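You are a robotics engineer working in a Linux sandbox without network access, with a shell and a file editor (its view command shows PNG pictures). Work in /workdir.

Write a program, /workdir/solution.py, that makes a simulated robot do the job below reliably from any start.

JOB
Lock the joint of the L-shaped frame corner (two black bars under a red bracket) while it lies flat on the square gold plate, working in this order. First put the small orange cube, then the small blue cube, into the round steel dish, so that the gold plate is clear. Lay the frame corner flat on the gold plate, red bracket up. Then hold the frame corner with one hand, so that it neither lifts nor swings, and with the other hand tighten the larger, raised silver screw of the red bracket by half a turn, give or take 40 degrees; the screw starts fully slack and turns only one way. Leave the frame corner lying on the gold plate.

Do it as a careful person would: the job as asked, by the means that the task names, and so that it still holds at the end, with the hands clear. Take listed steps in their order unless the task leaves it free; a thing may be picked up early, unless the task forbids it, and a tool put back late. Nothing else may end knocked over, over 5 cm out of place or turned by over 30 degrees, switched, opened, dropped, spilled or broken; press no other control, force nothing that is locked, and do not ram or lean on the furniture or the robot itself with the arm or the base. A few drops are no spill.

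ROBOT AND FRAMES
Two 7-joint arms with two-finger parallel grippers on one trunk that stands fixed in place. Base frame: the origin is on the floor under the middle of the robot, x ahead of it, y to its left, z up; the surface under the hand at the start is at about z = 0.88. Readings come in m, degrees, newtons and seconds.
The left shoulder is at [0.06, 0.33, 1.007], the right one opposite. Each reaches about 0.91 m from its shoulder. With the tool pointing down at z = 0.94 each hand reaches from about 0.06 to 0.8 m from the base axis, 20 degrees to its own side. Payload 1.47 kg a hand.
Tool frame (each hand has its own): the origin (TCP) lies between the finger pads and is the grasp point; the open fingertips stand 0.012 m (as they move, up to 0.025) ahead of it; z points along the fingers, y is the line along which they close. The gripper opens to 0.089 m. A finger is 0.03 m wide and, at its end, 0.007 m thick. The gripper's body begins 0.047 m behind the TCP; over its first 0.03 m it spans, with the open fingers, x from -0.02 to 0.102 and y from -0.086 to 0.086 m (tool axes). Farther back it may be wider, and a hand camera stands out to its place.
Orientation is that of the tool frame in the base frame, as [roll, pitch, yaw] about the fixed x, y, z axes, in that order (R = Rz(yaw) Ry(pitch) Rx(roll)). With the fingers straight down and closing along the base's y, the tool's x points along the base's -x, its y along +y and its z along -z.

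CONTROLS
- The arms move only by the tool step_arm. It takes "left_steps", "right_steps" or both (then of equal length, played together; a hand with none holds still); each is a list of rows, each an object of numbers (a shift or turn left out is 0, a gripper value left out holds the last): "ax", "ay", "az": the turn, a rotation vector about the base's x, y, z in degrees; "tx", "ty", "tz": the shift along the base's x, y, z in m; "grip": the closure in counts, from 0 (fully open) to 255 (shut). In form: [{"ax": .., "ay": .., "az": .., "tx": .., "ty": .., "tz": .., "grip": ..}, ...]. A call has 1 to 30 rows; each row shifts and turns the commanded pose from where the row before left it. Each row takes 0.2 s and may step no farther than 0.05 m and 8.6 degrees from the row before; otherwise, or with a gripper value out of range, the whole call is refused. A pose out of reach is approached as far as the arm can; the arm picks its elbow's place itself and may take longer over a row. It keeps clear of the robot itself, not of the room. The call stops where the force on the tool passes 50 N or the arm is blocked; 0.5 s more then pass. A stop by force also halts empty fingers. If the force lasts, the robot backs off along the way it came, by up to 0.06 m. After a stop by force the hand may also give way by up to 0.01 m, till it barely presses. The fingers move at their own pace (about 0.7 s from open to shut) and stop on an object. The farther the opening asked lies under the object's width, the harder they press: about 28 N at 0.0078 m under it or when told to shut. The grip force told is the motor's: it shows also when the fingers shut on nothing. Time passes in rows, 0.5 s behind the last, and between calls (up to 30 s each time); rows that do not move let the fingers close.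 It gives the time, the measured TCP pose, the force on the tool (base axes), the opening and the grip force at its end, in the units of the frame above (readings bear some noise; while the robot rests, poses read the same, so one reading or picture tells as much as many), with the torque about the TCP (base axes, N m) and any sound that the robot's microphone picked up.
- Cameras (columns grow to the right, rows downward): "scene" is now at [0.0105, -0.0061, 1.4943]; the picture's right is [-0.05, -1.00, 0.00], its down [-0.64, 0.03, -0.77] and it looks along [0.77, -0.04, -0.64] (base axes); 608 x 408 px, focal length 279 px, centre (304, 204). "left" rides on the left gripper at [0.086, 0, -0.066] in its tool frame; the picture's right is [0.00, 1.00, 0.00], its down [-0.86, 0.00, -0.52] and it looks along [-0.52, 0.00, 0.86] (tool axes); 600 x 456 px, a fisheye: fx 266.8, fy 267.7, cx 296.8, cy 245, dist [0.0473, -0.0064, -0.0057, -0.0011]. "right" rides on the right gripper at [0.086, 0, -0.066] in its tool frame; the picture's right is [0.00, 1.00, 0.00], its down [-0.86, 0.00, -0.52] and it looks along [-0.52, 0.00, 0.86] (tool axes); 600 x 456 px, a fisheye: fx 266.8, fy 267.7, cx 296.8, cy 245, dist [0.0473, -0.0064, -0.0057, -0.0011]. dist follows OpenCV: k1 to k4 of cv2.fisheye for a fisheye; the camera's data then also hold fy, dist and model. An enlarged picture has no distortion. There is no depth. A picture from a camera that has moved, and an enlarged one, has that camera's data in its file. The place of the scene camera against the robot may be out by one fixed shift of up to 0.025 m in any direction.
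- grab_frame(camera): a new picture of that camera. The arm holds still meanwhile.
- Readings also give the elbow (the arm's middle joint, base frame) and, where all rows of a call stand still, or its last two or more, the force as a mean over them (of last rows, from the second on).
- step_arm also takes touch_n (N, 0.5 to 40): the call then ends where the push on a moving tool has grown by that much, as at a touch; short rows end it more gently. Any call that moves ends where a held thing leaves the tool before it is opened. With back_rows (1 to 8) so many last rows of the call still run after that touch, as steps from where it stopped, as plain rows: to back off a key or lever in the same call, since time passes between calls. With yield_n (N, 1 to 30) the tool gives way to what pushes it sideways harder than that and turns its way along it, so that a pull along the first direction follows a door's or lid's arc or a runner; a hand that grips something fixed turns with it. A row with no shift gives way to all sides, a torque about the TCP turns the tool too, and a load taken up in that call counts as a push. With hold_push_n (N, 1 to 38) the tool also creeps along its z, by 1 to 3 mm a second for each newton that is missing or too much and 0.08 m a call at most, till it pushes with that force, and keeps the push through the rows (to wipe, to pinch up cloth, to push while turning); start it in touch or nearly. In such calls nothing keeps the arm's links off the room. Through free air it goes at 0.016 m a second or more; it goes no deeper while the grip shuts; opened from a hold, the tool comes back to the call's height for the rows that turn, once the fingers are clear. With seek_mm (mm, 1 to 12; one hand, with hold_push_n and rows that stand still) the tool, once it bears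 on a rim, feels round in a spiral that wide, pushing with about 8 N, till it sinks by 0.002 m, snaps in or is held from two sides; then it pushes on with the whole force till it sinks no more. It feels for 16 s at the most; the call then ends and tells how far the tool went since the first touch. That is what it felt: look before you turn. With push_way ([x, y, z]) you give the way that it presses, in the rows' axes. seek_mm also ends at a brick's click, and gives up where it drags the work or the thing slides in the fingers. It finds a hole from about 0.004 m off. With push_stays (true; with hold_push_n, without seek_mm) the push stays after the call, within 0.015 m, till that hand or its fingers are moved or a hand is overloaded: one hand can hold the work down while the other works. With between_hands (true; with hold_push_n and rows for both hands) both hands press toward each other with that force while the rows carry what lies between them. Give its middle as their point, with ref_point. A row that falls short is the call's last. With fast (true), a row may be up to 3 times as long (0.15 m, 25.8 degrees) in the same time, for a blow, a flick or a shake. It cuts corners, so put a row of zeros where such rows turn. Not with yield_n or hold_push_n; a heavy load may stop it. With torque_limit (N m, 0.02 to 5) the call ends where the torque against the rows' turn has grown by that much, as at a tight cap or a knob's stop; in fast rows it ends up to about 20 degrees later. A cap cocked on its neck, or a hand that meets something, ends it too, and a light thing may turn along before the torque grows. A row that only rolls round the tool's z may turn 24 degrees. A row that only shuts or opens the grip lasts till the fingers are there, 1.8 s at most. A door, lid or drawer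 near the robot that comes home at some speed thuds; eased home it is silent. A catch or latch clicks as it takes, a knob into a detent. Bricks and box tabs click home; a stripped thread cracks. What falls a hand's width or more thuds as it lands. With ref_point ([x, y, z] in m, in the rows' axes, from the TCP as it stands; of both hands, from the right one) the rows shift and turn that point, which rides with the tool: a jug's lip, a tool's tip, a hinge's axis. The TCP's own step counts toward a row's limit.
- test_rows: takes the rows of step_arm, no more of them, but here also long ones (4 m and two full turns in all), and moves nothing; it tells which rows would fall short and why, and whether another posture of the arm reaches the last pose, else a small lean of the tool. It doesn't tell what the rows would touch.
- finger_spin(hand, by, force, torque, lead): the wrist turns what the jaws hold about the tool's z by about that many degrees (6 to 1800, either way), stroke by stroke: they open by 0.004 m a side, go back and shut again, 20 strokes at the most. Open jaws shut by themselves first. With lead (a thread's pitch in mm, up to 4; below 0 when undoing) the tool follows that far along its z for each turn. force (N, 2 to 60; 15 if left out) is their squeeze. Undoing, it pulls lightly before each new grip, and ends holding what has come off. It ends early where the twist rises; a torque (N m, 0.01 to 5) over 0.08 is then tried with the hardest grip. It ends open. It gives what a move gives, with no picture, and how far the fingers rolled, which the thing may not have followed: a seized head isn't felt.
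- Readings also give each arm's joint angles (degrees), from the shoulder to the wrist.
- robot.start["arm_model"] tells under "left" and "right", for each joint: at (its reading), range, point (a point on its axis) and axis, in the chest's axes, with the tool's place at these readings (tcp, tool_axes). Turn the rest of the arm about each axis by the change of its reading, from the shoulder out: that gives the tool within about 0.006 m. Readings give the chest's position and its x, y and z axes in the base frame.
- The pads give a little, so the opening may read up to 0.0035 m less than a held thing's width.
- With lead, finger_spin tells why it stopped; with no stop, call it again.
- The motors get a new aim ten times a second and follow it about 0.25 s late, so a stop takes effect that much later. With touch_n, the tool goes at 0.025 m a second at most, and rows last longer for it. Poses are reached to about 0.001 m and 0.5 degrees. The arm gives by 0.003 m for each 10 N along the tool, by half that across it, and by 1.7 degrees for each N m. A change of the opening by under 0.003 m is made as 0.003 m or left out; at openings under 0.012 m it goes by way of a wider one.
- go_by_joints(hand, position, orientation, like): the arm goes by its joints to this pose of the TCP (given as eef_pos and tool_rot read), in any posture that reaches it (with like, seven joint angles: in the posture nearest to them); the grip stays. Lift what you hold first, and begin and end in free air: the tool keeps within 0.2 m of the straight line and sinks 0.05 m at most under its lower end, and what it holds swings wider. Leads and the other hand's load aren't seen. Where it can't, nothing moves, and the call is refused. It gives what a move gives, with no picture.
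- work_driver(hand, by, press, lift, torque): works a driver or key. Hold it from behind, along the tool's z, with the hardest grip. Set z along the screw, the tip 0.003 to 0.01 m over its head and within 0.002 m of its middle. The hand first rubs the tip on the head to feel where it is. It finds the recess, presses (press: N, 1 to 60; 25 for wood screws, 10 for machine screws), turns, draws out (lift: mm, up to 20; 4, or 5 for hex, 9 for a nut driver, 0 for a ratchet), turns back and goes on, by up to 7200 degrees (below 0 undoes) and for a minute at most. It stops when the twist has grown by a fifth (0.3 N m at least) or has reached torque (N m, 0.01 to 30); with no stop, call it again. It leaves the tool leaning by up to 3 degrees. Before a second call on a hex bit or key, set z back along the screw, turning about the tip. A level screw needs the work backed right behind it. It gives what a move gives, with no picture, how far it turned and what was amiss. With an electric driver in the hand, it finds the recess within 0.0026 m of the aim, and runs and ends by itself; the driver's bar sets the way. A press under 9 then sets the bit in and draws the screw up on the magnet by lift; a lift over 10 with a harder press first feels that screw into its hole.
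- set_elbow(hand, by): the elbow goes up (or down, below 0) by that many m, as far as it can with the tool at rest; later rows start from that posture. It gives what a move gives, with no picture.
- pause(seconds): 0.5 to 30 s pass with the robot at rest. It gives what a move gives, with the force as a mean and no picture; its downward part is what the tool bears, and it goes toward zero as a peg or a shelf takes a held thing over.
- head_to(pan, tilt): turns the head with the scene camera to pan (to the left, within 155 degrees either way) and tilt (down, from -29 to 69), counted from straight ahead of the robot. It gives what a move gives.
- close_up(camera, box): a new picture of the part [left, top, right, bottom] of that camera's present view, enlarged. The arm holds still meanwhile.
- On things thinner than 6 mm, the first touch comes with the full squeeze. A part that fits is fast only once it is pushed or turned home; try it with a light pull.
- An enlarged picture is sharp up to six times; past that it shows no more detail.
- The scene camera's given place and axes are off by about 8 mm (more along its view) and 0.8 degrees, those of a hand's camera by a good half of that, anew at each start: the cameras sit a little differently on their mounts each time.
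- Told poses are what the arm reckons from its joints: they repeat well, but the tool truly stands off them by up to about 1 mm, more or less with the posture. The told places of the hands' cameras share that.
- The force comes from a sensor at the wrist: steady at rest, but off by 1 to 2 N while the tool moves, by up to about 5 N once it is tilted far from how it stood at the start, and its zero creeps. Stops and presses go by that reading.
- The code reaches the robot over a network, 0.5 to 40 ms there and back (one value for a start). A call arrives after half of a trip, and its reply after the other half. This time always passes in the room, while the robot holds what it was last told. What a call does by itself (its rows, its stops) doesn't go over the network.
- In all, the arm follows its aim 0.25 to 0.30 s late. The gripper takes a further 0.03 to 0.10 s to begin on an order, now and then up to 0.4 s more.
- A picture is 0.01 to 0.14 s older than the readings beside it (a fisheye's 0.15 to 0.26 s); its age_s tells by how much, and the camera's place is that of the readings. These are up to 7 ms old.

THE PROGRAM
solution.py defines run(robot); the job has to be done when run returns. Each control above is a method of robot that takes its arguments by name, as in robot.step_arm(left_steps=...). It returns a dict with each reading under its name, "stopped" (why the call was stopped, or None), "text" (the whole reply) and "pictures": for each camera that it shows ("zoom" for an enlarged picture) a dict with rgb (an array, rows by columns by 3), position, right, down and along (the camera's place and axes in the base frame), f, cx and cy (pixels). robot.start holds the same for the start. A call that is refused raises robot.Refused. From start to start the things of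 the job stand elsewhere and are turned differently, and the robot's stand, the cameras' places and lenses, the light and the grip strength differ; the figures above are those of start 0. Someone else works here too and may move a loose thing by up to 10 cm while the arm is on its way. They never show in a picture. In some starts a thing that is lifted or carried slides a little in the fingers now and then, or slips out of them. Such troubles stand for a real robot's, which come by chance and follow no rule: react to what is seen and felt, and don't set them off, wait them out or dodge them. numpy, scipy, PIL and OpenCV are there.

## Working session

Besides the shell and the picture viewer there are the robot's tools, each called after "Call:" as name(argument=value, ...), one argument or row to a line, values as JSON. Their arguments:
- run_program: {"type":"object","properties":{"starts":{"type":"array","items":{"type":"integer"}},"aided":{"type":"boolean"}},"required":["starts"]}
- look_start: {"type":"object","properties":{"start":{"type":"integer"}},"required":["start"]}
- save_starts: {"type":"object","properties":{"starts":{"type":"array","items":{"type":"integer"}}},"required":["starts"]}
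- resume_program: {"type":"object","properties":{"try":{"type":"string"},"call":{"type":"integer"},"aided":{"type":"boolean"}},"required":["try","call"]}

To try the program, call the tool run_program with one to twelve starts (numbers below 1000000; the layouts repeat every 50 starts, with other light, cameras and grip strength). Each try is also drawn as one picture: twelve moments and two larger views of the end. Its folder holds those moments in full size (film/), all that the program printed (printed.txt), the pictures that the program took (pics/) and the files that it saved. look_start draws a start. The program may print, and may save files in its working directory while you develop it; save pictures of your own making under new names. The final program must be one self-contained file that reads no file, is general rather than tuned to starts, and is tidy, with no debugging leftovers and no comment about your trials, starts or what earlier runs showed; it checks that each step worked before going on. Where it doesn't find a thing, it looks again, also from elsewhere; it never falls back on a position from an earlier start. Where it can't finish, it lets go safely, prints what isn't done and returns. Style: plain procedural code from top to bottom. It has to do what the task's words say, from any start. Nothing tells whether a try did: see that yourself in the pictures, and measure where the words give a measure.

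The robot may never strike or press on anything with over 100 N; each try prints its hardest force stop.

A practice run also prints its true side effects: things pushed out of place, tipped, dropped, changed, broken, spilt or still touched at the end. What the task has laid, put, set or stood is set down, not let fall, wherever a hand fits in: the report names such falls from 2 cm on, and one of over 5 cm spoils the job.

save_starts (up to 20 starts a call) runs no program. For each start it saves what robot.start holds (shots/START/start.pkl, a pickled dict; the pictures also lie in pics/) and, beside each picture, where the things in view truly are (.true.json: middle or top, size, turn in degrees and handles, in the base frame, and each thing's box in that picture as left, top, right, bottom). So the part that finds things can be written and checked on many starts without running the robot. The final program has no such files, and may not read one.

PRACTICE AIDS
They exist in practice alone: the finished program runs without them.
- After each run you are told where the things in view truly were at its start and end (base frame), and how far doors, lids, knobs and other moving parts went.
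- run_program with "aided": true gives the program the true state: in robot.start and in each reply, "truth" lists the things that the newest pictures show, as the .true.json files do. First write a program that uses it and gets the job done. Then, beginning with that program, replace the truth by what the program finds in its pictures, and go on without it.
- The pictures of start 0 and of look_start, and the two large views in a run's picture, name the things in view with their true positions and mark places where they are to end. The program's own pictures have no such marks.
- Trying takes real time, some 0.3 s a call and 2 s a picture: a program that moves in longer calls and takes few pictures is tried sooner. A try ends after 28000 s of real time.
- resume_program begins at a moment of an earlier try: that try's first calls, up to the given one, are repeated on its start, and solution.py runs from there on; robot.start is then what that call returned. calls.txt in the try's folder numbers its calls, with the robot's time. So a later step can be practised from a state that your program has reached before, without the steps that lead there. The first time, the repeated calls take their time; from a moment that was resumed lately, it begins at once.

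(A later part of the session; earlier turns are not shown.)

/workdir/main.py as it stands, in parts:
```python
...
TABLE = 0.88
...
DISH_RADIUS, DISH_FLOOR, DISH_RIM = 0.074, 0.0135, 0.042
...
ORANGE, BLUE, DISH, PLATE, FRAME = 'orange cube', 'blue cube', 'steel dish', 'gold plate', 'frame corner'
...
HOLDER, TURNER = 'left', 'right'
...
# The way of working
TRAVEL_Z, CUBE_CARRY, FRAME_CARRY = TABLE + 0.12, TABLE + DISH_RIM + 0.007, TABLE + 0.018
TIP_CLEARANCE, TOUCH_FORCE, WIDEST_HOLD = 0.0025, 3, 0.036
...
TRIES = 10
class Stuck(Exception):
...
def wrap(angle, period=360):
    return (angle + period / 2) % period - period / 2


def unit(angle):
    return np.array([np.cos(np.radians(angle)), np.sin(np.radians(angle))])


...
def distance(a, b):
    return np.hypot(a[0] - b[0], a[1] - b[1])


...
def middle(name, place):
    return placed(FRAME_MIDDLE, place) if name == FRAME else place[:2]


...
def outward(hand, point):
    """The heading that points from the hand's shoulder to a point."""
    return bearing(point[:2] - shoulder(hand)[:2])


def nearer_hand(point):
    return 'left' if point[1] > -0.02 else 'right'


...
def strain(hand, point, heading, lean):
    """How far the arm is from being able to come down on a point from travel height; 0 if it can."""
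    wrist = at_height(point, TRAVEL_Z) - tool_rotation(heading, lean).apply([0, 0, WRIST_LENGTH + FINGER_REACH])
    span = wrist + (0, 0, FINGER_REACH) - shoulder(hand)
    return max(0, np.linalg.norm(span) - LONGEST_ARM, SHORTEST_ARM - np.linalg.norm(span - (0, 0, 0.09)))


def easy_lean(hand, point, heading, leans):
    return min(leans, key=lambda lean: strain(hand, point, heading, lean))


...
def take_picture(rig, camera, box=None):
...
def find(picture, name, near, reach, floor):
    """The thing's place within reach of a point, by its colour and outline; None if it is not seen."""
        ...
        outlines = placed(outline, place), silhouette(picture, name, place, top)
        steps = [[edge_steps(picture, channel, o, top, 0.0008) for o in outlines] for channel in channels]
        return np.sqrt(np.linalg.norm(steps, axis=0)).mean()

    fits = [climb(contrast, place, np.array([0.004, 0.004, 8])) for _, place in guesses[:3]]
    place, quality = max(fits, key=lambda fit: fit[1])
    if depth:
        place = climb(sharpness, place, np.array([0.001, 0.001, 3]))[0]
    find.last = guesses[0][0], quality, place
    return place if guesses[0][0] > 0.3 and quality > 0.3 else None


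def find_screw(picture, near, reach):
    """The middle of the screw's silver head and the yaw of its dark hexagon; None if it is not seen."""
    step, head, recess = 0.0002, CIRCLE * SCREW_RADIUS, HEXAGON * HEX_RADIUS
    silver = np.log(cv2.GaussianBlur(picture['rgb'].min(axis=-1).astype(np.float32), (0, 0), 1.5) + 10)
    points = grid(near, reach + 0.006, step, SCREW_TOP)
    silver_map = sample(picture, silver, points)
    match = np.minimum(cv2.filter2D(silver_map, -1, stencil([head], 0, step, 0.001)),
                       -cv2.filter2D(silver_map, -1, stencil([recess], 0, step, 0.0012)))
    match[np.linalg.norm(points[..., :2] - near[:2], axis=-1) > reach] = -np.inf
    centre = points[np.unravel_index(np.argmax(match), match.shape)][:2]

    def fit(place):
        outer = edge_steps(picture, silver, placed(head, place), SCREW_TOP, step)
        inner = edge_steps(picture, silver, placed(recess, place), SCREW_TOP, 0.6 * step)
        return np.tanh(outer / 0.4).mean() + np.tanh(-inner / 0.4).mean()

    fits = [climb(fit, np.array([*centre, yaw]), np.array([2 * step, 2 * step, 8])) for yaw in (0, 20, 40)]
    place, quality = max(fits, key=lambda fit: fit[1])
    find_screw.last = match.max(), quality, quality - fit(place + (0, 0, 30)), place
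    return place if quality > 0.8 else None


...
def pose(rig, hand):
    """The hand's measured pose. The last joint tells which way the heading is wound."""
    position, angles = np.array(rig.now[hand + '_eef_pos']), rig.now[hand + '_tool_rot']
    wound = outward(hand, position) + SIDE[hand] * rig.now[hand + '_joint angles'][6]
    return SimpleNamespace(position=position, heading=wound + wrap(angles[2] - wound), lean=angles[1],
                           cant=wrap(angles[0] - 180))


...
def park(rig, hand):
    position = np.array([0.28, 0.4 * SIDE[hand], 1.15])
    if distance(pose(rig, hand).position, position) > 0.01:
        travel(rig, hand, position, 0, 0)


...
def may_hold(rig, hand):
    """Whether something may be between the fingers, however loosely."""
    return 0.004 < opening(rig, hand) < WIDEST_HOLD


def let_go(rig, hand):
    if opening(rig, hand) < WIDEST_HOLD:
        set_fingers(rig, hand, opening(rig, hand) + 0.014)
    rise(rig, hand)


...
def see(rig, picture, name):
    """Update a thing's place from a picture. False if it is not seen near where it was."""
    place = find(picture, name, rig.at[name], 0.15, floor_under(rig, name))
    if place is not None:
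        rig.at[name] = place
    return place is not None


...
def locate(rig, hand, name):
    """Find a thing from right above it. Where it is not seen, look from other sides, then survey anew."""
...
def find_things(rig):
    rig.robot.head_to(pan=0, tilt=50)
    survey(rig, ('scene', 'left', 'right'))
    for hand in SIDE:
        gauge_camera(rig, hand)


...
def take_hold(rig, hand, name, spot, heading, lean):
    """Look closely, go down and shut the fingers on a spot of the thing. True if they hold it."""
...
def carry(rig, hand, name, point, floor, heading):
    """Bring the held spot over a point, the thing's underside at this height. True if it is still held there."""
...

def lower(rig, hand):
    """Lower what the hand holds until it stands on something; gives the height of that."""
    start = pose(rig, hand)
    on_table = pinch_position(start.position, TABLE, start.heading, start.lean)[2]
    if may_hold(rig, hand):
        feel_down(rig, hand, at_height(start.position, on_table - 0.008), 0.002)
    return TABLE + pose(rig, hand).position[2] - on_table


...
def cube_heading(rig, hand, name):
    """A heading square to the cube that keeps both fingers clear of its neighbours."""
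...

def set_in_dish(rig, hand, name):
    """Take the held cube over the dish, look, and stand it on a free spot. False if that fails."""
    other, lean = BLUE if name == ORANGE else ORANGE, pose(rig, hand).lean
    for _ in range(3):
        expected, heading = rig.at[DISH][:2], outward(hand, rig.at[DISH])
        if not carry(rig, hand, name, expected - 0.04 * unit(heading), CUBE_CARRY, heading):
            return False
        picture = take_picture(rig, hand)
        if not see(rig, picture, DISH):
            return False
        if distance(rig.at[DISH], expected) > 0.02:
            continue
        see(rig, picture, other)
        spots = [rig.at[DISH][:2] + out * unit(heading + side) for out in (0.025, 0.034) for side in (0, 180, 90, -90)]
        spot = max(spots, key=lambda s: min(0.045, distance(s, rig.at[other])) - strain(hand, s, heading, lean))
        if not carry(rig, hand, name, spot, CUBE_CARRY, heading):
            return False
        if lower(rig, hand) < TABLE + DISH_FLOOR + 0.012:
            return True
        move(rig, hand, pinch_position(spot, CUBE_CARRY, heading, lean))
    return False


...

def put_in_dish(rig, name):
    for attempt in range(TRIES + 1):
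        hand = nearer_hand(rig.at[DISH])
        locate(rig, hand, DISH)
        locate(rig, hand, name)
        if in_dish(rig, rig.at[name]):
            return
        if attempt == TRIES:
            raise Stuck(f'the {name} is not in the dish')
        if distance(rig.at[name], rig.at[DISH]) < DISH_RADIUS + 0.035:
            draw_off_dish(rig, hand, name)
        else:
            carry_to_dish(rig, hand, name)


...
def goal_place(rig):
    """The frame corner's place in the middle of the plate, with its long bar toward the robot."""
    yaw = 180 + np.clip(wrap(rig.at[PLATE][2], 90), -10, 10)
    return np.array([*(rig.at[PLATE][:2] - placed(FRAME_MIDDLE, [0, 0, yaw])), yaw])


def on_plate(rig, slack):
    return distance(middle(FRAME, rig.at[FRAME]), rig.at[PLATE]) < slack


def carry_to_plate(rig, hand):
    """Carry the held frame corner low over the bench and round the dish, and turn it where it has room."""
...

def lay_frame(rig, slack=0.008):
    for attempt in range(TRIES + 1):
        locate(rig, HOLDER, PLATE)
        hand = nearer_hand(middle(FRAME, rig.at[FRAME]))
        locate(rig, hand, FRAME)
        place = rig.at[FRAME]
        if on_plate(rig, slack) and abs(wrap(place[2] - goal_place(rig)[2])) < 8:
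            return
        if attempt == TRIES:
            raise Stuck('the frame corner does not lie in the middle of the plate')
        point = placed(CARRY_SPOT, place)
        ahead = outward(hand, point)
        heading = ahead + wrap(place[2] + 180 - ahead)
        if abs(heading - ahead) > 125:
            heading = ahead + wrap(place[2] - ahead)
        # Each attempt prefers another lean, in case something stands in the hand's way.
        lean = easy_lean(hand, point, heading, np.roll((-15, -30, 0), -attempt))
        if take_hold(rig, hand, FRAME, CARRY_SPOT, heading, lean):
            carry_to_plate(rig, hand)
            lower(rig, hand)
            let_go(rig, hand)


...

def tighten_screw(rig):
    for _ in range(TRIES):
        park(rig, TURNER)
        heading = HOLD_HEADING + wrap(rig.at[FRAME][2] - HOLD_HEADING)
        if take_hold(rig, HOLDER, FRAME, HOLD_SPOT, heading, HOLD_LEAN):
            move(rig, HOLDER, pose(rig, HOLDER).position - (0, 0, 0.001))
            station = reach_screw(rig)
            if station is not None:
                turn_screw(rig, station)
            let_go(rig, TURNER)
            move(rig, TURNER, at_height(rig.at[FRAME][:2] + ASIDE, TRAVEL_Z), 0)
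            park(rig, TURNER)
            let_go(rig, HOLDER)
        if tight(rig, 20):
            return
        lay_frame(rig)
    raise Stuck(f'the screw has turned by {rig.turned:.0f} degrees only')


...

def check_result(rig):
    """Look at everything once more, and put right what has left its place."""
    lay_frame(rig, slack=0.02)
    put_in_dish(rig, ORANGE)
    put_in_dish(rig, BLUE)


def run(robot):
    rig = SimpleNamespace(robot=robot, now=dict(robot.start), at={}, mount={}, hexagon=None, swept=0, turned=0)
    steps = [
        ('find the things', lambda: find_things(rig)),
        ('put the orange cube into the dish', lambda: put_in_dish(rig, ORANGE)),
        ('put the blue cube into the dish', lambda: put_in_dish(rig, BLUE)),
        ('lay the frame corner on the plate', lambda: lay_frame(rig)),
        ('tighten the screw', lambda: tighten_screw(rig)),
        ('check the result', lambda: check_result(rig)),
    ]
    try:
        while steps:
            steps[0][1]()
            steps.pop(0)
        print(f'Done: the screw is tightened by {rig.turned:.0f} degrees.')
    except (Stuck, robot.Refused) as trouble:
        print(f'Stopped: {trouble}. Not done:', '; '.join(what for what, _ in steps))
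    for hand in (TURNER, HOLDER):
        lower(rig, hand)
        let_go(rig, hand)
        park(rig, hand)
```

```bash
cd /workdir && cp main.py main_v2.py && python3 - <<'EOF'
s=open('main.py').read()
def rep(a,b):
    global s
    assert s.count(a)==1,(s.count(a),a)
    s=s.replace(a,b)
rep("    find.last = guesses[0][0], quality, place\n","")
rep("    find_screw.last = match.max(), quality, quality - fit(place + (0, 0, 30)), place\n","")
rep("TABLE + DISH_RIM + 0.007, TABLE + 0.018","TABLE + DISH_RIM + 0.007, TABLE + 0.024")

rep('''def lower(rig, hand):''','''def lift(rig, hand, name, floor):
    """Raise the held thing straight up to this height. True if it is still held there."""
    return carry(rig, hand, name, rig.at[name], floor, pose(rig, hand).heading)


def lower(rig, hand):''') if False else None

a=s.index("def set_in_dish("); b=s.index("def put_in_dish(")
s=s[:a]+'''def lift_cube(rig, hand, name, height):
    return carry(rig, hand, name, rig.at[name], height, pose(rig, hand).heading)


def set_in_dish(rig, hand, name):
    """Take the held cube over the dish, look, and stand it on a free spot. False if that fails."""
    other, lean = BLUE if name == ORANGE else ORANGE, pose(rig, hand).lean
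    # Each attempt goes higher, in case the cube has slid down in the fingers and meets the rim.
    for height in (CUBE_CARRY, CUBE_CARRY + 0.01, CUBE_CARRY + 0.02):
        expected, heading = rig.at[DISH][:2], outward(hand, rig.at[DISH])
        if not (lift_cube(rig, hand, name, height)
                and carry(rig, hand, name, expected - 0.04 * unit(heading), height, heading)):
            return False
        picture = take_picture(rig, hand)
        if not see(rig, picture, DISH):
            return False
        centre = rig.at[DISH][:2]
        if distance(centre, expected) > 0.02:
            continue
        see(rig, picture, other)
        spots = [centre + out * unit(heading + side) for out in (0.025, 0.034) for side in (0, 180, 90, -90)]
        spot = max(spots, key=lambda s: min(0.045, distance(s, rig.at[other])) - strain(hand, s, heading, lean))
        if not carry(rig, hand, name, spot, height, heading):
            return False
        if lower(rig, hand) < TABLE + DISH_FLOOR + 0.012:
            return True
    return False


def carry_to_dish(rig, hand, name):
    """Pick the cube up and stand it in the dish; failing that, set it down where it came from."""
    ahead = outward(hand, rig.at[DISH])
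    lean = easy_lean(hand, rig.at[DISH][:2] + 0.03 * unit(ahead), ahead, (-20, -30, -40))
    if not take_hold(rig, hand, name, (0, 0), cube_heading(rig, hand, name), lean):
        return
    source, heading = rig.at[name][:2], pose(rig, hand).heading
    if not set_in_dish(rig, hand, name):
        if may_hold(rig, hand) and lift_cube(rig, hand, name, CUBE_CARRY + 0.02):
            carry(rig, hand, name, source, CUBE_CARRY + 0.02, heading)
        lower(rig, hand)
    let_go(rig, hand)


'''+s[b:]

rep("""def lay_frame(rig, slack=0.008):
    for attempt in range(TRIES + 1):
        locate(rig, HOLDER, PLATE)
        hand = nearer_hand(middle(FRAME, rig.at[FRAME]))
        locate(rig, hand, FRAME)
        place = rig.at[FRAME]
        if on_plate(rig, slack) and abs(wrap(place[2] - goal_place(rig)[2])) < 8:
            return
""","""def lay_frame(rig, most_shift=0.008, most_turn=8):
    \"\"\"Move the frame corner until it is seen this near its place on the plate.\"\"\"
    for attempt in range(TRIES + 1):
        locate(rig, HOLDER, PLATE)
        hand = nearer_hand(middle(FRAME, rig.at[FRAME]))
        locate(rig, hand, FRAME)
        place = rig.at[FRAME]
        if (distance(middle(FRAME, place), rig.at[PLATE]) <= most_shift
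                and abs(wrap(place[2] - goal_place(rig)[2])) <= most_turn):
            return
""")
rep("""def on_plate(rig, slack):
    return distance(middle(FRAME, rig.at[FRAME]), rig.at[PLATE]) < slack


""","")
rep("""def put_in_dish(rig, name):
""","""def put_in_dish(rig, name):
    \"\"\"Move the cube until it is seen in the dish.\"\"\"
""")
rep("""def tighten_screw(rig):
""","""def tighten_screw(rig):
    \"\"\"Hold the long bar with one hand and turn with the other, until the hexagon has gone half round.\"\"\"
""")
a=s.index("def check_result(rig):")
s=s[:a]+'''def check_result(rig):
    """Look at everything once more, and put right what has left its place."""
    lay_frame(rig, most_shift=0.02, most_turn=180)
    put_in_dish(rig, ORANGE)
    put_in_dish(rig, BLUE)


def run(robot):
    # now: the latest readings; at: where each thing was last seen; mount: each hand camera's correction;
    # hexagon: its last yaw against the frame; swept: the hand's roll since then; turned: the screw's turn.
    rig = SimpleNamespace(robot=robot, now=dict(robot.start), at={}, mount={}, hexagon=None, swept=0, turned=0)
    to_do = ['orange cube into the dish', 'blue cube into the dish', 'frame corner onto the plate',
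             'half a turn of the screw', 'last check']
    try:
        find_things(rig)
        put_in_dish(rig, ORANGE)
        to_do.pop(0)
        put_in_dish(rig, BLUE)
        to_do.pop(0)
        lay_frame(rig)
        to_do.pop(0)
        tighten_screw(rig)
        to_do.pop(0)
        check_result(rig)
        print(f'Done: the screw is tightened by {rig.turned:.0f} degrees.')
    except (Stuck, robot.Refused) as trouble:
        print(f'Stopped: {trouble}. Not done:', '; '.join(to_do))
    for hand in (TURNER, HOLDER):
        lower(rig, hand)
        let_go(rig, hand)
        park(rig, hand)
'''
open('main.py','w').write(s)
EOF
cat > dev.sh <<'EOF'
#!/bin/bash
# development build: main.py with the harness's hooks
python3 - "$@" <<'PY'
import sys
s=open('main.py').read()
s=s.replace("    return place if guesses[0][0] > 0.3","    find.last = guesses[0][0], quality, place\n    return place if guesses[0][0] > 0.3")
s=s.replace("    return place if quality > 0.8","    find_screw.last = match.max(), quality, quality - fit(place + (0, 0, 30)), place\n    return place if quality > 0.8")
open('solution.py','w').write(s+open('harness.py').read()+''.join(open(f).read() for f in sys.argv[1:]))
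PY
EOF
chmod +x dev.sh; python3 - <<'EOF'
import ast,re
s=open('/workdir/main.py').read()
t=ast.parse(s)
names=set()
for n in t.body:
    if isinstance(n,ast.Assign):
        for x in ast.walk(n.targets[0]):
            if isinstance(x,ast.Name): names.add(x.id)
    elif isinstance(n,(ast.FunctionDef,ast.ClassDef)): names.add(n.name)
    elif isinstance(n,(ast.Import,ast.ImportFrom)): names|={a.asname or a.name for a in n.names}
print([n for n in names if len(re.findall(r'\b'+n+r'\b',s))<2])
print([(i+1,len(l)) for i,l in enumerate(s.split('\n')) if len(l)>118])
EOF
sed -n 1,60p main.py; sed -n '/^def grip_size/,$p' main.py
```

```text
['run']
[(709, 121)]
"""Clear the gold plate, lay the frame corner on it and tighten the raised screw by half a turn.

Lengths are in m and angles in degrees, all in the base frame.
A thing's place is [x, y, yaw]. The frame corner's origin is its outer corner; its x runs along
the long bar and its y along the short one.
A hand's pose is a position, a heading (where its camera side points) and a lean (how far its
body tips toward the camera side).
"""
from types import SimpleNamespace

import cv2
import numpy as np
from scipy.ndimage import map_coordinates
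from scipy.optimize import least_squares, minimize
from scipy.spatial.transform import Rotation

# The bench and the things
TABLE = 0.88
WORK_MIDDLE, WORK_REACH = np.array([0.51, -0.07]), np.array([0.33, 0.41])
PLATE_SIDE, PLATE_THICK = 0.121, 0.001
CUBE_SIDE = 0.02
DISH_RADIUS, DISH_FLOOR, DISH_RIM = 0.074, 0.0135, 0.042
BAR_SIDE, BRACKET_TOP = 0.015, 0.019
FRAME_MIDDLE, FRAME_SWEEP = (0.06, 0.039), 0.115
CARRY_SPOT, HOLD_SPOT, SCREW_SPOT = (0.073, 0.0075), (0.104, 0.0075), (0.038, 0.0075)
SCREW_RADIUS, SCREW_TOP, HEX_RADIUS = 0.00425, TABLE + PLATE_THICK + 0.025, 0.0023
HALF_TURN = 180

SQUARE = np.array([(-0.5, -0.5), (0.5, -0.5), (0.5, 0.5), (-0.5, 0.5)])
CIRCLE = np.array([(np.cos(a), np.sin(a)) for a in np.radians(range(0, 360, 10))])
HEXAGON = CIRCLE[::6]
BRACKET = np.array([(0, 0), (0.05, 0), (0.05, 0.015), (0.015, 0.05), (0, 0.05)])
BARS = [SQUARE * (0.07, 0.015) + (0.085, 0.0075), SQUARE * (0.015, 0.028) + (0.0075, 0.064)]

ORANGE, BLUE, DISH, PLATE, FRAME = 'orange cube', 'blue cube', 'steel dish', 'gold plate', 'frame corner'
# For each thing: the outline of its coloured top face, that face's height, how far the colour
# runs down the sides, the yaws to try, and the outlines of its black parts.
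SHAPES = {
    ORANGE: (SQUARE * CUBE_SIDE, CUBE_SIDE, CUBE_SIDE, range(0, 90, 30), []),
    BLUE: (SQUARE * CUBE_SIDE, CUBE_SIDE, CUBE_SIDE, range(0, 90, 30), []),
    DISH: (CIRCLE * DISH_RADIUS, DISH_RIM, 0, [0], []),
    PLATE: (SQUARE * PLATE_SIDE, PLATE_THICK, 0, range(0, 90, 6), []),
    FRAME: (BRACKET, BRACKET_TOP, 0.004, range(0, 360, 6), BARS),
}

# The robot
HOLDER, TURNER = 'left', 'right'
SIDE = {'left': 1, 'right': -1}
OTHER = {'left': 'right', 'right': 'left'}
FULL_OPEN, FINGER_REACH, FINGER_WIDTH = 0.0888, 0.0255, 0.03
WRIST_LENGTH, SHORTEST_ARM, LONGEST_ARM = 0.247, 0.25, 0.705
MOUNT_SPREAD = np.array([0.004, 0.004, 0.004, 0.008, 0.008, 0.008])

# The way of working
TRAVEL_Z, CUBE_CARRY, FRAME_CARRY = TABLE + 0.12, TABLE + DISH_RIM + 0.007, TABLE + 0.024
TIP_CLEARANCE, TOUCH_FORCE, WIDEST_HOLD = 0.0025, 3, 0.036
FAR_VIEW, NEAR_VIEW = (0.03, 0, 0.14), (0.005, 0, 0.095)  # where a thing is put in the tool's frame
HOLD_HEADING, HOLD_LEAN = -180, 35
SCREW_OPENING, GRIP_SKEW, ROLL_STEP, PRESS_FORCE = 0.018, 4.5, 23.5, 34
LEAST_GAIN, MOST_STROKES = 8, 30
def grip_size(name):
    return BAR_SIDE if name == FRAME else CUBE_SIDE


def take_hold(rig, hand, name, spot, heading, lean):
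    """Look closely, go down and shut the fingers on a spot of the thing. True if they hold it."""
    expected = placed(spot, rig.at[name])
    if not see(rig, look(rig, hand, name, heading, min(lean, 0), NEAR_VIEW), name):
        return False
    point = placed(spot, rig.at[name])
    if distance(point, expected) > 0.01:
        return False
    heading += wrap(rig.at[name][2] - heading, 90)
    position = pinch_position(point, floor_under(rig, name), heading, lean)
    above = at_height(position, TRAVEL_Z)
    if move(rig, hand, above, heading, lean, grip_size(name) + 0.025) and feel_down(rig, hand, position):
        set_fingers(rig, hand, 0)
        if holds(rig, hand, grip_size(name)):
            return True
    let_go(rig, hand)
    return False


def carry(rig, hand, name, point, floor, heading):
    """Bring the held spot over a point, the thing's underside at this height. True if it is still held there."""
    old = pose(rig, hand)
    arrived = move(rig, hand, pinch_position(point, floor, heading, old.lean), heading, step=0.02)
    new = pose(rig, hand)
    shifted = [*new.position[:2], new.heading - old.heading]
    rig.at[name] = np.array([*placed(rig.at[name][:2] - old.position[:2], shifted), rig.at[name][2] + shifted[2]])
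    return arrived and holds(rig, hand, grip_size(name))


def lower(rig, hand):
    """Lower what the hand holds until it stands on something; gives the height of that."""
    start = pose(rig, hand)
    on_table = pinch_position(start.position, TABLE, start.heading, start.lean)[2]
    if may_hold(rig, hand):
        feel_down(rig, hand, at_height(start.position, on_table - 0.008), 0.002)
    return TABLE + pose(rig, hand).position[2] - on_table


# ---------------------------------------------------------------- the cubes

def cube_heading(rig, hand, name):
    """A heading square to the cube that keeps both fingers clear of its neighbours."""
    place, ahead = rig.at[name], outward(hand, rig.at[name])
    corners = np.vstack([placed(polygon, rig.at[other]) for other in SHAPES if other not in (name, PLATE)
                         for polygon in (SHAPES[other][0], *SHAPES[other][4])])

    def room(heading):
        fingers = placed([(0, 0.028), (0, -0.028)], [*place[:2], heading])
        return min(0.035, np.linalg.norm(corners[:, None] - fingers, axis=-1).min())

    nearest = wrap(place[2] - ahead, 90)
    return max((ahead + nearest, ahead + nearest - np.copysign(90, nearest)), key=room)


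def draw_off_dish(rig, hand, name):
    """Reach in under the dish's rim for a cube that lies by its wall, and draw it out into the open."""
    point = rig.at[name][:2]
    inward, ahead = bearing(rig.at[DISH][:2] - point), outward(hand, point)
    heading, lean = ahead + np.clip(wrap(inward - ahead), -120, 120), -25
    position = pinch_position(point, TABLE, heading, lean)
    if not move(rig, hand, position - tool_rotation(heading, lean).apply([0, 0, 0.1]), heading, lean, 0.05):
        return
    if feel_down(rig, hand, position):
        set_fingers(rig, hand, 0)
    move(rig, hand, pose(rig, hand).position + at_height(-0.045 * unit(inward), 0.002), step=0.005, touch_n=10)
    let_go(rig, hand)


def lift_cube(rig, hand, name, height):
    return carry(rig, hand, name, rig.at[name], height, pose(rig, hand).heading)


def set_in_dish(rig, hand, name):
    """Take the held cube over the dish, look, and stand it on a free spot. False if that fails."""
    other, lean = BLUE if name == ORANGE else ORANGE, pose(rig, hand).lean
    # Each attempt goes higher, in case the cube has slid down in the fingers and meets the rim.
    for height in (CUBE_CARRY, CUBE_CARRY + 0.01, CUBE_CARRY + 0.02):
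        expected, heading = rig.at[DISH][:2], outward(hand, rig.at[DISH])
        if not (lift_cube(rig, hand, name, height)
                and carry(rig, hand, name, expected - 0.04 * unit(heading), height, heading)):
            return False
        picture = take_picture(rig, hand)
        if not see(rig, picture, DISH):
            return False
        centre = rig.at[DISH][:2]
        if distance(centre, expected) > 0.02:
            continue
        see(rig, picture, other)
        spots = [centre + out * unit(heading + side) for out in (0.025, 0.034) for side in (0, 180, 90, -90)]
        spot = max(spots, key=lambda s: min(0.045, distance(s, rig.at[other])) - strain(hand, s, heading, lean))
        if not carry(rig, hand, name, spot, height, heading):
            return False
        if lower(rig, hand) < TABLE + DISH_FLOOR + 0.012:
            return True
    return False


def carry_to_dish(rig, hand, name):
    """Pick the cube up and stand it in the dish; failing that, set it down where it came from."""
    ahead = outward(hand, rig.at[DISH])
    lean = easy_lean(hand, rig.at[DISH][:2] + 0.03 * unit(ahead), ahead, (-20, -30, -40))
    if not take_hold(rig, hand, name, (0, 0), cube_heading(rig, hand, name), lean):
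        return
    source, heading = rig.at[name][:2], pose(rig, hand).heading
    if not set_in_dish(rig, hand, name):
        if may_hold(rig, hand) and lift_cube(rig, hand, name, CUBE_CARRY + 0.02):
            carry(rig, hand, name, source, CUBE_CARRY + 0.02, heading)
        lower(rig, hand)
    let_go(rig, hand)


def put_in_dish(rig, name):
    """Move the cube until it is seen in the dish."""
    for attempt in range(TRIES + 1):
        hand = nearer_hand(rig.at[DISH])
        locate(rig, hand, DISH)
        locate(rig, hand, name)
        if in_dish(rig, rig.at[name]):
            return
        if attempt == TRIES:
            raise Stuck(f'the {name} is not in the dish')
        if distance(rig.at[name], rig.at[DISH]) < DISH_RADIUS + 0.035:
            draw_off_dish(rig, hand, name)
        else:
            carry_to_dish(rig, hand, name)


# ---------------------------------------------------------------- the frame corner

def goal_place(rig):
    """The frame corner's place in the middle of the plate, with its long bar toward the robot."""
    yaw = 180 + np.clip(wrap(rig.at[PLATE][2], 90), -10, 10)
    return np.array([*(rig.at[PLATE][:2] - placed(FRAME_MIDDLE, [0, 0, yaw])), yaw])


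def carry_to_plate(rig, hand):
    """Carry the held frame corner low over the bench and round the dish, and turn it where it has room."""
    goal, heading = goal_place(rig), pose(rig, hand).heading
    source, target = placed(CARRY_SPOT, rig.at[FRAME]), placed(CARRY_SPOT, goal)
    ahead = outward(hand, target)
    last_heading = ahead + wrap(heading + goal[2] - rig.at[FRAME][2] - ahead)
    way = [(source, heading)]
    for share in (1 / 3, 2 / 3, 1):
        from_dish = source + share * (target - source) - rig.at[DISH][:2]
        from_dish *= max(1, (DISH_RADIUS + FRAME_SWEEP) / np.hypot(*from_dish))
        way.append((rig.at[DISH][:2] + from_dish, heading))
    way += [(way[-1][0], last_heading), (target, last_heading)]
    for point, heading in way:
        if not carry(rig, hand, FRAME, point, FRAME_CARRY, heading):
            return


def lay_frame(rig, most_shift=0.008, most_turn=8):
    """Move the frame corner until it is seen this near its place on the plate."""
    for attempt in range(TRIES + 1):
        locate(rig, HOLDER, PLATE)
        hand = nearer_hand(middle(FRAME, rig.at[FRAME]))
        locate(rig, hand, FRAME)
        place = rig.at[FRAME]
        if (distance(middle(FRAME, place), rig.at[PLATE]) <= most_shift
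                and abs(wrap(place[2] - goal_place(rig)[2])) <= most_turn):
            return
        if attempt == TRIES:
            raise Stuck('the frame corner does not lie in the middle of the plate')
        point = placed(CARRY_SPOT, place)
        ahead = outward(hand, point)
        heading = ahead + wrap(place[2] + 180 - ahead)
        if abs(heading - ahead) > 125:
            heading = ahead + wrap(place[2] - ahead)
        # Each attempt prefers another lean, in case something stands in the hand's way.
        lean = easy_lean(hand, point, heading, np.roll((-15, -30, 0), -attempt))
        if take_hold(rig, hand, FRAME, CARRY_SPOT, heading, lean):
            carry_to_plate(rig, hand)
            lower(rig, hand)
            let_go(rig, hand)


# ---------------------------------------------------------------- the screw

def look_at_screw(rig, near, reach):
    """An enlarged picture of what lies between the turning hand's fingertips, and the screw's place in it."""
    lens = rig.robot.start['pictures'][TURNER]
    column, row = int(lens['cx']), int(lens['cy'] + 0.21 * lens['f'])
    picture = take_picture(rig, TURNER, [column - 50, row - 50, column + 50, row + 50])
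    return picture, find_screw(picture, near, reach)


def read_screw(rig):
    """Add to the count what the hexagon has turned since it was last seen. Gives its yaw, or None."""
    screw = look_at_screw(rig, pose(rig, TURNER).position, 0.004)[1]
    if screw is None:
        return None
    hexagon = screw[2] - rig.at[FRAME][2]
    if rig.hexagon is not None:
        rig.turned += rig.swept / 2 + wrap(rig.hexagon - hexagon - rig.swept / 2, 60)
    rig.hexagon, rig.swept = hexagon, 0
    return screw[2]


def reach_screw(rig):
    """Put the open fingertips on both sides of the screw's head, just over the bracket. Gives that position, or None."""
    expected, hover = placed(SCREW_SPOT, rig.at[FRAME]), SCREW_TOP + FINGER_REACH + 0.008
    if not (travel(rig, TURNER, at_height(expected + ASIDE, TRAVEL_Z), 0, 0)
            and move(rig, TURNER, at_height(expected, TRAVEL_Z), width=0.03)
            and feel_down(rig, TURNER, at_height(expected, hover))):
        return None
    sightings = []
    for heading in (-40, 40, 0):
        move(rig, TURNER, heading=heading)
        picture, screw = look_at_screw(rig, expected, 0.008)
        if screw is None:
            return None
        sightings.append((picture, at_height(screw, SCREW_TOP)))
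    mount, centre, miss = agreeing_mount(rig.mount[TURNER], sightings)
    if miss > 0.001:
        return None
    rig.mount[TURNER] = mount
    on_bracket = TABLE + PLATE_THICK + BRACKET_TOP + FINGER_REACH
    move(rig, TURNER, at_height(centre, hover), width=SCREW_OPENING)
    feel_down(rig, TURNER, at_height(centre, on_bracket - 0.007), 0.001)
    touched = pose(rig, TURNER).position[2]
    station = at_height(centre, touched + 0.0009)
    return station if abs(touched - on_bracket) < 0.003 and move(rig, TURNER, station) else None


def tight(rig, margin):
    return rig.turned > HALF_TURN - margin


def roll(rig, **push):
    """Roll the turning hand clockwise by less than the hexagon's 60 degrees, so that the count is sure."""
    rows = [{'az': -ROLL_STEP}] * (1 if tight(rig, 30) else 2)
    play(rig, TURNER, rows, **push)
    rig.swept = ROLL_STEP * len(rows)


def pinch_stroke(rig, station, yaw):
    """Turn the head between the fingers, beginning with them nearly parallel to the hexagon's sides."""
    heading = ROLL_STEP + wrap(yaw - GRIP_SKEW - ROLL_STEP, 60)
    if not move(rig, TURNER, (pose(rig, TURNER).position + station) / 2, heading, 0):
        return False
    set_fingers(rig, TURNER, 0)
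    ready = holds(rig, TURNER, 2 * SCREW_RADIUS, 0.0015) and holds(rig, HOLDER, BAR_SIDE)
    if ready:
        roll(rig)
    set_fingers(rig, TURNER, SCREW_OPENING)
    return ready


def press_stroke(rig, station):
    """Turn the head under the shut fingertips, which can bear on it harder than they can pinch it."""
    above = station + (0, 0, 0.008)
    if not (move(rig, TURNER, above) and move(rig, TURNER, above, ROLL_STEP, 0, width=0)):
        return False
    play(rig, TURNER, [{}] * 12, hold_push_n=PRESS_FORCE, yield_n=1)
    ready = 0.002 < pose(rig, TURNER).position[2] - station[2] < 0.007 and holds(rig, HOLDER, BAR_SIDE)
    if ready:
        roll(rig, hold_push_n=PRESS_FORCE)
    play(rig, TURNER, [{'tz': 0.01}] * 4)
    return move(rig, TURNER, above, width=SCREW_OPENING) and ready


def turn_screw(rig, station):
    """Turn stroke by stroke and read off what each has gained. Once the smooth head slips in the pinch, press."""
    slips, before = False, -np.inf
    for _ in range(MOST_STROKES):
        yaw = read_screw(rig)
        if yaw is None or tight(rig, 10):
            return
        slips, before = slips or rig.turned - before < LEAST_GAIN, rig.turned
        if not (press_stroke(rig, station) if slips else pinch_stroke(rig, station, yaw)):
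            return


def tighten_screw(rig):
    """Hold the long bar with one hand and turn with the other, until the hexagon has gone half round."""
    for _ in range(TRIES):
        park(rig, TURNER)
        heading = HOLD_HEADING + wrap(rig.at[FRAME][2] - HOLD_HEADING)
        if take_hold(rig, HOLDER, FRAME, HOLD_SPOT, heading, HOLD_LEAN):
            move(rig, HOLDER, pose(rig, HOLDER).position - (0, 0, 0.001))
            station = reach_screw(rig)
            if station is not None:
                turn_screw(rig, station)
            let_go(rig, TURNER)
            move(rig, TURNER, at_height(rig.at[FRAME][:2] + ASIDE, TRAVEL_Z), 0)
            park(rig, TURNER)
            let_go(rig, HOLDER)
        if tight(rig, 20):
            return
        lay_frame(rig)
    raise Stuck(f'the screw has turned by {rig.turned:.0f} degrees only')


# ---------------------------------------------------------------- the job

def check_result(rig):
    """Look at everything once more, and put right what has left its place."""
    lay_frame(rig, most_shift=0.02, most_turn=180)
    put_in_dish(rig, ORANGE)
    put_in_dish(rig, BLUE)


def run(robot):
    # now: the latest readings; at: where each thing was last seen; mount: each hand camera's correction;
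    # hexagon: its last yaw against the frame; swept: the hand's roll since then; turned: the screw's turn.
    rig = SimpleNamespace(robot=robot, now=dict(robot.start), at={}, mount={}, hexagon=None, swept=0, turned=0)
    to_do = ['orange cube into the dish', 'blue cube into the dish', 'frame corner onto the plate',
             'half a turn of the screw', 'last check']
    try:
        find_things(rig)
        put_in_dish(rig, ORANGE)
        to_do.pop(0)
        put_in_dish(rig, BLUE)
        to_do.pop(0)
        lay_frame(rig)
        to_do.pop(0)
        tighten_screw(rig)
        to_do.pop(0)
        check_result(rig)
        print(f'Done: the screw is tightened by {rig.turned:.0f} degrees.')
    except (Stuck, robot.Refused) as trouble:
        print(f'Stopped: {trouble}. Not done:', '; '.join(to_do))
    for hand in (TURNER, HOLDER):
        lower(rig, hand)
        let_go(rig, hand)
        park(rig, hand)
```

```bash
cd /workdir && wc -l main.py && sed -n 1,330p main.py
```

```text
835 main.py
"""Clear the gold plate, lay the frame corner on it and tighten the raised screw by half a turn.

Lengths are in m and angles in degrees, all in the base frame.
A thing's place is [x, y, yaw]. The frame corner's origin is its outer corner; its x runs along
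the long bar and its y along the short one.
A hand's pose is a position, a heading (where its camera side points) and a lean (how far its
body tips toward the camera side).
"""
from types import SimpleNamespace

import cv2
import numpy as np
from scipy.ndimage import map_coordinates
from scipy.optimize import least_squares, minimize
from scipy.spatial.transform import Rotation

# The bench and the things
TABLE = 0.88
WORK_MIDDLE, WORK_REACH = np.array([0.51, -0.07]), np.array([0.33, 0.41])
PLATE_SIDE, PLATE_THICK = 0.121, 0.001
CUBE_SIDE = 0.02
DISH_RADIUS, DISH_FLOOR, DISH_RIM = 0.074, 0.0135, 0.042
BAR_SIDE, BRACKET_TOP = 0.015, 0.019
FRAME_MIDDLE, FRAME_SWEEP = (0.06, 0.039), 0.115
CARRY_SPOT, HOLD_SPOT, SCREW_SPOT = (0.073, 0.0075), (0.104, 0.0075), (0.038, 0.0075)
SCREW_RADIUS, SCREW_TOP, HEX_RADIUS = 0.00425, TABLE + PLATE_THICK + 0.025, 0.0023
HALF_TURN = 180

SQUARE = np.array([(-0.5, -0.5), (0.5, -0.5), (0.5, 0.5), (-0.5, 0.5)])
CIRCLE = np.array([(np.cos(a), np.sin(a)) for a in np.radians(range(0, 360, 10))])
HEXAGON = CIRCLE[::6]
BRACKET = np.array([(0, 0), (0.05, 0), (0.05, 0.015), (0.015, 0.05), (0, 0.05)])
BARS = [SQUARE * (0.07, 0.015) + (0.085, 0.0075), SQUARE * (0.015, 0.028) + (0.0075, 0.064)]

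ORANGE, BLUE, DISH, PLATE, FRAME = 'orange cube', 'blue cube', 'steel dish', 'gold plate', 'frame corner'
# For each thing: the outline of its coloured top face, that face's height, how far the colour
# runs down the sides, the yaws to try, and the outlines of its black parts.
SHAPES = {
    ORANGE: (SQUARE * CUBE_SIDE, CUBE_SIDE, CUBE_SIDE, range(0, 90, 30), []),
    BLUE: (SQUARE * CUBE_SIDE, CUBE_SIDE, CUBE_SIDE, range(0, 90, 30), []),
    DISH: (CIRCLE * DISH_RADIUS, DISH_RIM, 0, [0], []),
    PLATE: (SQUARE * PLATE_SIDE, PLATE_THICK, 0, range(0, 90, 6), []),
    FRAME: (BRACKET, BRACKET_TOP, 0.004, range(0, 360, 6), BARS),
}

# The robot
HOLDER, TURNER = 'left', 'right'
SIDE = {'left': 1, 'right': -1}
OTHER = {'left': 'right', 'right': 'left'}
FULL_OPEN, FINGER_REACH, FINGER_WIDTH = 0.0888, 0.0255, 0.03
WRIST_LENGTH, SHORTEST_ARM, LONGEST_ARM = 0.247, 0.25, 0.705
MOUNT_SPREAD = np.array([0.004, 0.004, 0.004, 0.008, 0.008, 0.008])

# The way of working
TRAVEL_Z, CUBE_CARRY, FRAME_CARRY = TABLE + 0.12, TABLE + DISH_RIM + 0.007, TABLE + 0.024
TIP_CLEARANCE, TOUCH_FORCE, WIDEST_HOLD = 0.0025, 3, 0.036
FAR_VIEW, NEAR_VIEW = (0.03, 0, 0.14), (0.005, 0, 0.095)  # where a thing is put in the tool's frame
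HOLD_HEADING, HOLD_LEAN = -180, 35
SCREW_OPENING, GRIP_SKEW, ROLL_STEP, PRESS_FORCE = 0.018, 4.5, 23.5, 34
LEAST_GAIN, MOST_STROKES = 8, 30
ASIDE = np.array([0.04, -0.15])  # the turning hand comes and goes this way, clear of the holding one
TRIES = 10


class Stuck(Exception):
    """The job cannot go on."""


# ---------------------------------------------------------------- geometry

def wrap(angle, period=360):
    return (angle + period / 2) % period - period / 2


def unit(angle):
    return np.array([np.cos(np.radians(angle)), np.sin(np.radians(angle))])


def bearing(way):
    return np.degrees(np.arctan2(way[1], way[0]))


def distance(a, b):
    return np.hypot(a[0] - b[0], a[1] - b[1])


def placed(points, place):
    """Where points of a thing's own frame lie when the thing is at this place."""
    return np.asarray(points) @ np.array([unit(place[2]), unit(place[2] + 90)]) + place[:2]


def at_height(points, z):
    points = np.asarray(points)[..., :2]
    return np.concatenate([points, np.full(points.shape[:-1] + (1,), z)], axis=-1)


def middle(name, place):
    return placed(FRAME_MIDDLE, place) if name == FRAME else place[:2]


def shoulder(hand):
    return np.array([0.06, 0.33 * SIDE[hand], 1.007])


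def outward(hand, point):
    """The heading that points from the hand's shoulder to a point."""
    return bearing(point[:2] - shoulder(hand)[:2])


def nearer_hand(point):
    return 'left' if point[1] > -0.02 else 'right'


def tool_rotation(heading, lean, cant=0):
    return Rotation.from_euler('xyz', [180 + cant, lean, heading], degrees=True)


def pinch_position(point, floor, heading, lean):
    """The TCP's position with the fingertips at this point, their lower edge just over the floor."""
    height = floor + TIP_CLEARANCE + FINGER_WIDTH / 2 * abs(np.sin(np.radians(lean)))
    return at_height(point, height) - tool_rotation(heading, lean).apply([0, 0, FINGER_REACH])


def strain(hand, point, heading, lean):
    """How far the arm is from being able to come down on a point from travel height; 0 if it can."""
    wrist = at_height(point, TRAVEL_Z) - tool_rotation(heading, lean).apply([0, 0, WRIST_LENGTH + FINGER_REACH])
    span = wrist + (0, 0, FINGER_REACH) - shoulder(hand)
    return max(0, np.linalg.norm(span) - LONGEST_ARM, SHORTEST_ARM - np.linalg.norm(span - (0, 0, 0.09)))


def easy_lean(hand, point, heading, leans):
    return min(leans, key=lambda lean: strain(hand, point, heading, lean))


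def in_dish(rig, point):
    return DISH in rig.at and distance(point, rig.at[DISH]) < DISH_RADIUS - 0.008


def floor_under(rig, name):
    """The height of what the thing stood on when it was last seen."""
    if name in (DISH, PLATE) or name not in rig.at:
        return TABLE
    point = middle(name, rig.at[name])
    if name != FRAME and in_dish(rig, point):
        return TABLE + DISH_FLOOR
    if PLATE in rig.at and distance(point, rig.at[PLATE]) < PLATE_SIDE:
        return TABLE + PLATE_THICK
    return TABLE


# ---------------------------------------------------------------- pictures

def mounted(picture, mount):
    """The camera's position and axes, with the told ones corrected by a small shift and turn."""
    axes = np.array([picture['right'], picture['down'], picture['along']])
    return picture['position'] + mount[:3] @ axes, Rotation.from_rotvec(mount[3:]).as_matrix() @ axes


def take_picture(rig, camera, box=None):
    rig.now.update(rig.robot.pause(seconds=0.5))
    if box is None:
        picture = dict(rig.robot.grab_frame(camera=camera)['pictures'][camera])
    else:
        picture = dict(rig.robot.close_up(camera=camera, box=box)['pictures']['zoom'])
    picture['eye'], picture['axes'] = mounted(picture, rig.mount.get(camera, np.zeros(6)))
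    return picture


def project(picture, points):
    """Columns and rows of points. Those behind the camera or the gripper's body fall outside."""
    x, y, z = np.moveaxis((points - picture['eye']) @ picture['axes'].T, -1, 0)
    hidden = z < 0.01
    if picture.get('model') == 'fisheye':
        radius = np.hypot(x, y) + 1e-9
        angle = np.arctan2(radius, z)
        scale = angle * np.polyval([*picture['dist'][::-1], 1], angle ** 2) / radius
        hidden |= (angle > 1.05) | (y > 0.6 * z)
    else:
        scale = 1 / np.maximum(z, 0.01)
    columns = picture['cx'] + picture['f'] * scale * x
    rows = picture['cy'] + picture.get('fy', picture['f']) * scale * y
    return np.where(hidden, -9.0, columns), rows


def sample(picture, layer, points):
    """The values of a one-channel image at points of the room; 0 where they are out of view."""
    columns, rows = project(picture, points)
    return map_coordinates(layer, [rows, columns], order=1)


def grid(centre, reach, step, z):
    """Points on a level plane round a centre; x runs down the rows and y along the columns."""
    xs, ys = (c + np.arange(-r, r, step) for c, r in zip(centre[:2], np.broadcast_to(reach, 2)))
    return at_height(np.stack(np.meshgrid(xs, ys, indexing='ij'), axis=-1), z)


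def ramp(value, low, high):
    return np.clip((value - low) / (high - low), 0, 1)


def colour_layers(picture, name, near):
    """How much each pixel has the thing's colour, and how black it is, judged against the wood."""
    logs = np.log(cv2.GaussianBlur(picture['rgb'].astype(np.float32), (0, 0), 0.7) + 10)
    points = grid(near, 0.2, 0.005, TABLE)
    wood = np.stack([sample(picture, logs[..., k], points).ravel() for k in range(3)], axis=-1)
    wood = wood[wood[:, 1] > np.percentile(wood[:, 1], 95) - 0.6]
    logs = logs - np.median(wood, axis=0)
    red, yellow = logs[..., 0] - logs[..., 1], logs[..., 1] - logs[..., 2]
    black = ramp(logs.max(axis=-1), -0.8, -1.3)
    if name == ORANGE:
        colour = np.minimum(ramp(red, 0.15, 0.4), ramp(yellow, -0.1, 0.15))
    elif name == BLUE:
        colour = np.minimum(ramp(red, -0.15, -0.35), ramp(yellow, -0.25, -0.5))
    elif name == FRAME:
        colour = np.minimum(ramp(red, 0.2, 0.9), ramp(yellow, 0.3, 0.1))
    elif name == PLATE:
        colour = np.minimum(ramp(yellow, 0.04, 0.24), ramp(red, 0.4, 0.25))
    else:
        colour = np.minimum(ramp(red + yellow, -0.03, -0.2), 1 - black)
    return colour, black


def stencil(polygons, yaw, step, border):
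    """A kernel that gives the mean over the polygons less the mean over a border round them."""
    half = int((max(np.hypot(*polygon.T).max() for polygon in polygons) + border) / step) + 1
    inside = np.zeros((2 * half + 1, 2 * half + 1), np.uint8)
    for polygon in polygons:
        corners = placed(polygon, [0, 0, yaw])[:, ::-1] / step + half
        cv2.fillConvexPoly(inside, np.round(corners).astype(np.int32), 1)
    around = cv2.dilate(inside, np.ones((3, 3), np.uint8), iterations=int(border / step)) - inside
    return (inside / inside.sum() - around / around.sum()).astype(np.float32)


def edge_steps(picture, layer, polygon, z, gap):
    """At even steps along an anticlockwise outline: the layer just inside it less that just outside."""
    sides = np.roll(polygon, -1, axis=0) - polygon
    lengths = np.hypot(*sides.T) + 1e-9
    ends = np.cumsum(lengths)
    along = (np.arange(180) + 0.5) / 180 * ends[-1]
    side = np.searchsorted(ends, along)
    way = sides[side] / lengths[side, None]
    points = polygon[side] + way * (along - ends[side] + lengths[side])[:, None]
    across = gap * way[:, ::-1] * (1, -1)
    inside, outside = sample(picture, layer, at_height([points - across, points + across], z))
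    return inside - outside


def silhouette(picture, name, place, top):
    """The outline of a thing's coloured faces as the camera sees it, drawn at the top face's height."""
    outline, _, depth, _, _ = SHAPES[name]
    upper, eye = placed(outline, place), picture['eye']
    lower = eye[:2] + (upper - eye[:2]) * (eye[2] - top) / (eye[2] - top + depth)
    corners = np.vstack([upper, lower])
    return corners[cv2.convexHull(corners.astype(np.float32), returnPoints=False).ravel()]


def climb(score, start, steps):
    """The nearest maximum of a score, and its value there."""
    simplex = np.vstack([np.zeros(len(steps)), np.eye(len(steps))])
    result = minimize(lambda v: -score(start + v * steps), simplex[0], method='Nelder-Mead',
                      options={'initial_simplex': simplex, 'xatol': 0.02, 'fatol': 1e-3})
    return start + result.x * steps, -result.fun


def find(picture, name, near, reach, floor):
    """The thing's place within reach of a point, by its colour and outline; None if it is not seen."""
    outline, height, depth, yaws, bars = SHAPES[name]
    top, step = floor + height, 0.002
    colour, black = colour_layers(picture, name, near)
    points = grid(near, reach, step, top)
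    colour_map, black_map = sample(picture, colour, points), sample(picture, black, points)
    guesses = []
    for yaw in yaws:
        match = cv2.filter2D(colour_map, -1, stencil([outline], yaw, step, 0.016))
        if bars:
            match = 0.7 * match + 0.3 * cv2.filter2D(black_map, -1, stencil(bars, yaw, step, 0.008))
        peak = np.unravel_index(np.argmax(match), match.shape)
        guesses.append((match[peak], np.array([*points[peak][:2], yaw])))
    guesses.sort(key=lambda guess: -guess[0])
    channels = np.moveaxis(picture['rgb'], -1, 0).astype(np.float32)

    def contrast(place):
        return edge_steps(picture, colour, silhouette(picture, name, place, top), top, 0.004).mean()

    def sharpness(place):
        outlines = placed(outline, place), silhouette(picture, name, place, top)
        steps = [[edge_steps(picture, channel, o, top, 0.0008) for o in outlines] for channel in channels]
        return np.sqrt(np.linalg.norm(steps, axis=0)).mean()

    fits = [climb(contrast, place, np.array([0.004, 0.004, 8])) for _, place in guesses[:3]]
    place, quality = max(fits, key=lambda fit: fit[1])
    if depth:
        place = climb(sharpness, place, np.array([0.001, 0.001, 3]))[0]
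    return place if guesses[0][0] > 0.3 and quality > 0.3 else None


def find_screw(picture, near, reach):
    """The middle of the screw's silver head and the yaw of its dark hexagon; None if it is not seen."""
    step, head, recess = 0.0002, CIRCLE * SCREW_RADIUS, HEXAGON * HEX_RADIUS
    silver = np.log(cv2.GaussianBlur(picture['rgb'].min(axis=-1).astype(np.float32), (0, 0), 1.5) + 10)
    points = grid(near, reach + 0.006, step, SCREW_TOP)
    silver_map = sample(picture, silver, points)
    match = np.minimum(cv2.filter2D(silver_map, -1, stencil([head], 0, step, 0.001)),
                       -cv2.filter2D(silver_map, -1, stencil([recess], 0, step, 0.0012)))
    match[np.linalg.norm(points[..., :2] - near[:2], axis=-1) > reach] = -np.inf
    centre = points[np.unravel_index(np.argmax(match), match.shape)][:2]

    def fit(place):
        outer = edge_steps(picture, silver, placed(head, place), SCREW_TOP, step)
        inner = edge_steps(picture, silver, placed(recess, place), SCREW_TOP, 0.6 * step)
        return np.tanh(outer / 0.4).mean() + np.tanh(-inner / 0.4).mean()

    fits = [climb(fit, np.array([*centre, yaw]), np.array([2 * step, 2 * step, 8])) for yaw in (0, 20, 40)]
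    place, quality = max(fits, key=lambda fit: fit[1])
    return place if quality > 0.8 else None


# ---------------------------------------------------------------- moving

def pose(rig, hand):
    """The hand's measured pose. The last joint tells which way the heading is wound."""
    position, angles = np.array(rig.now[hand + '_eef_pos']), rig.now[hand + '_tool_rot']
    wound = outward(hand, position) + SIDE[hand] * rig.now[hand + '_joint angles'][6]
    return SimpleNamespace(position=position, heading=wound + wrap(angles[2] - wound), lean=angles[1],
                           cant=wrap(angles[0] - 180))


def closure(width):
    return int(np.clip(255 * (1 - width / FULL_OPEN), 0, 255))
```

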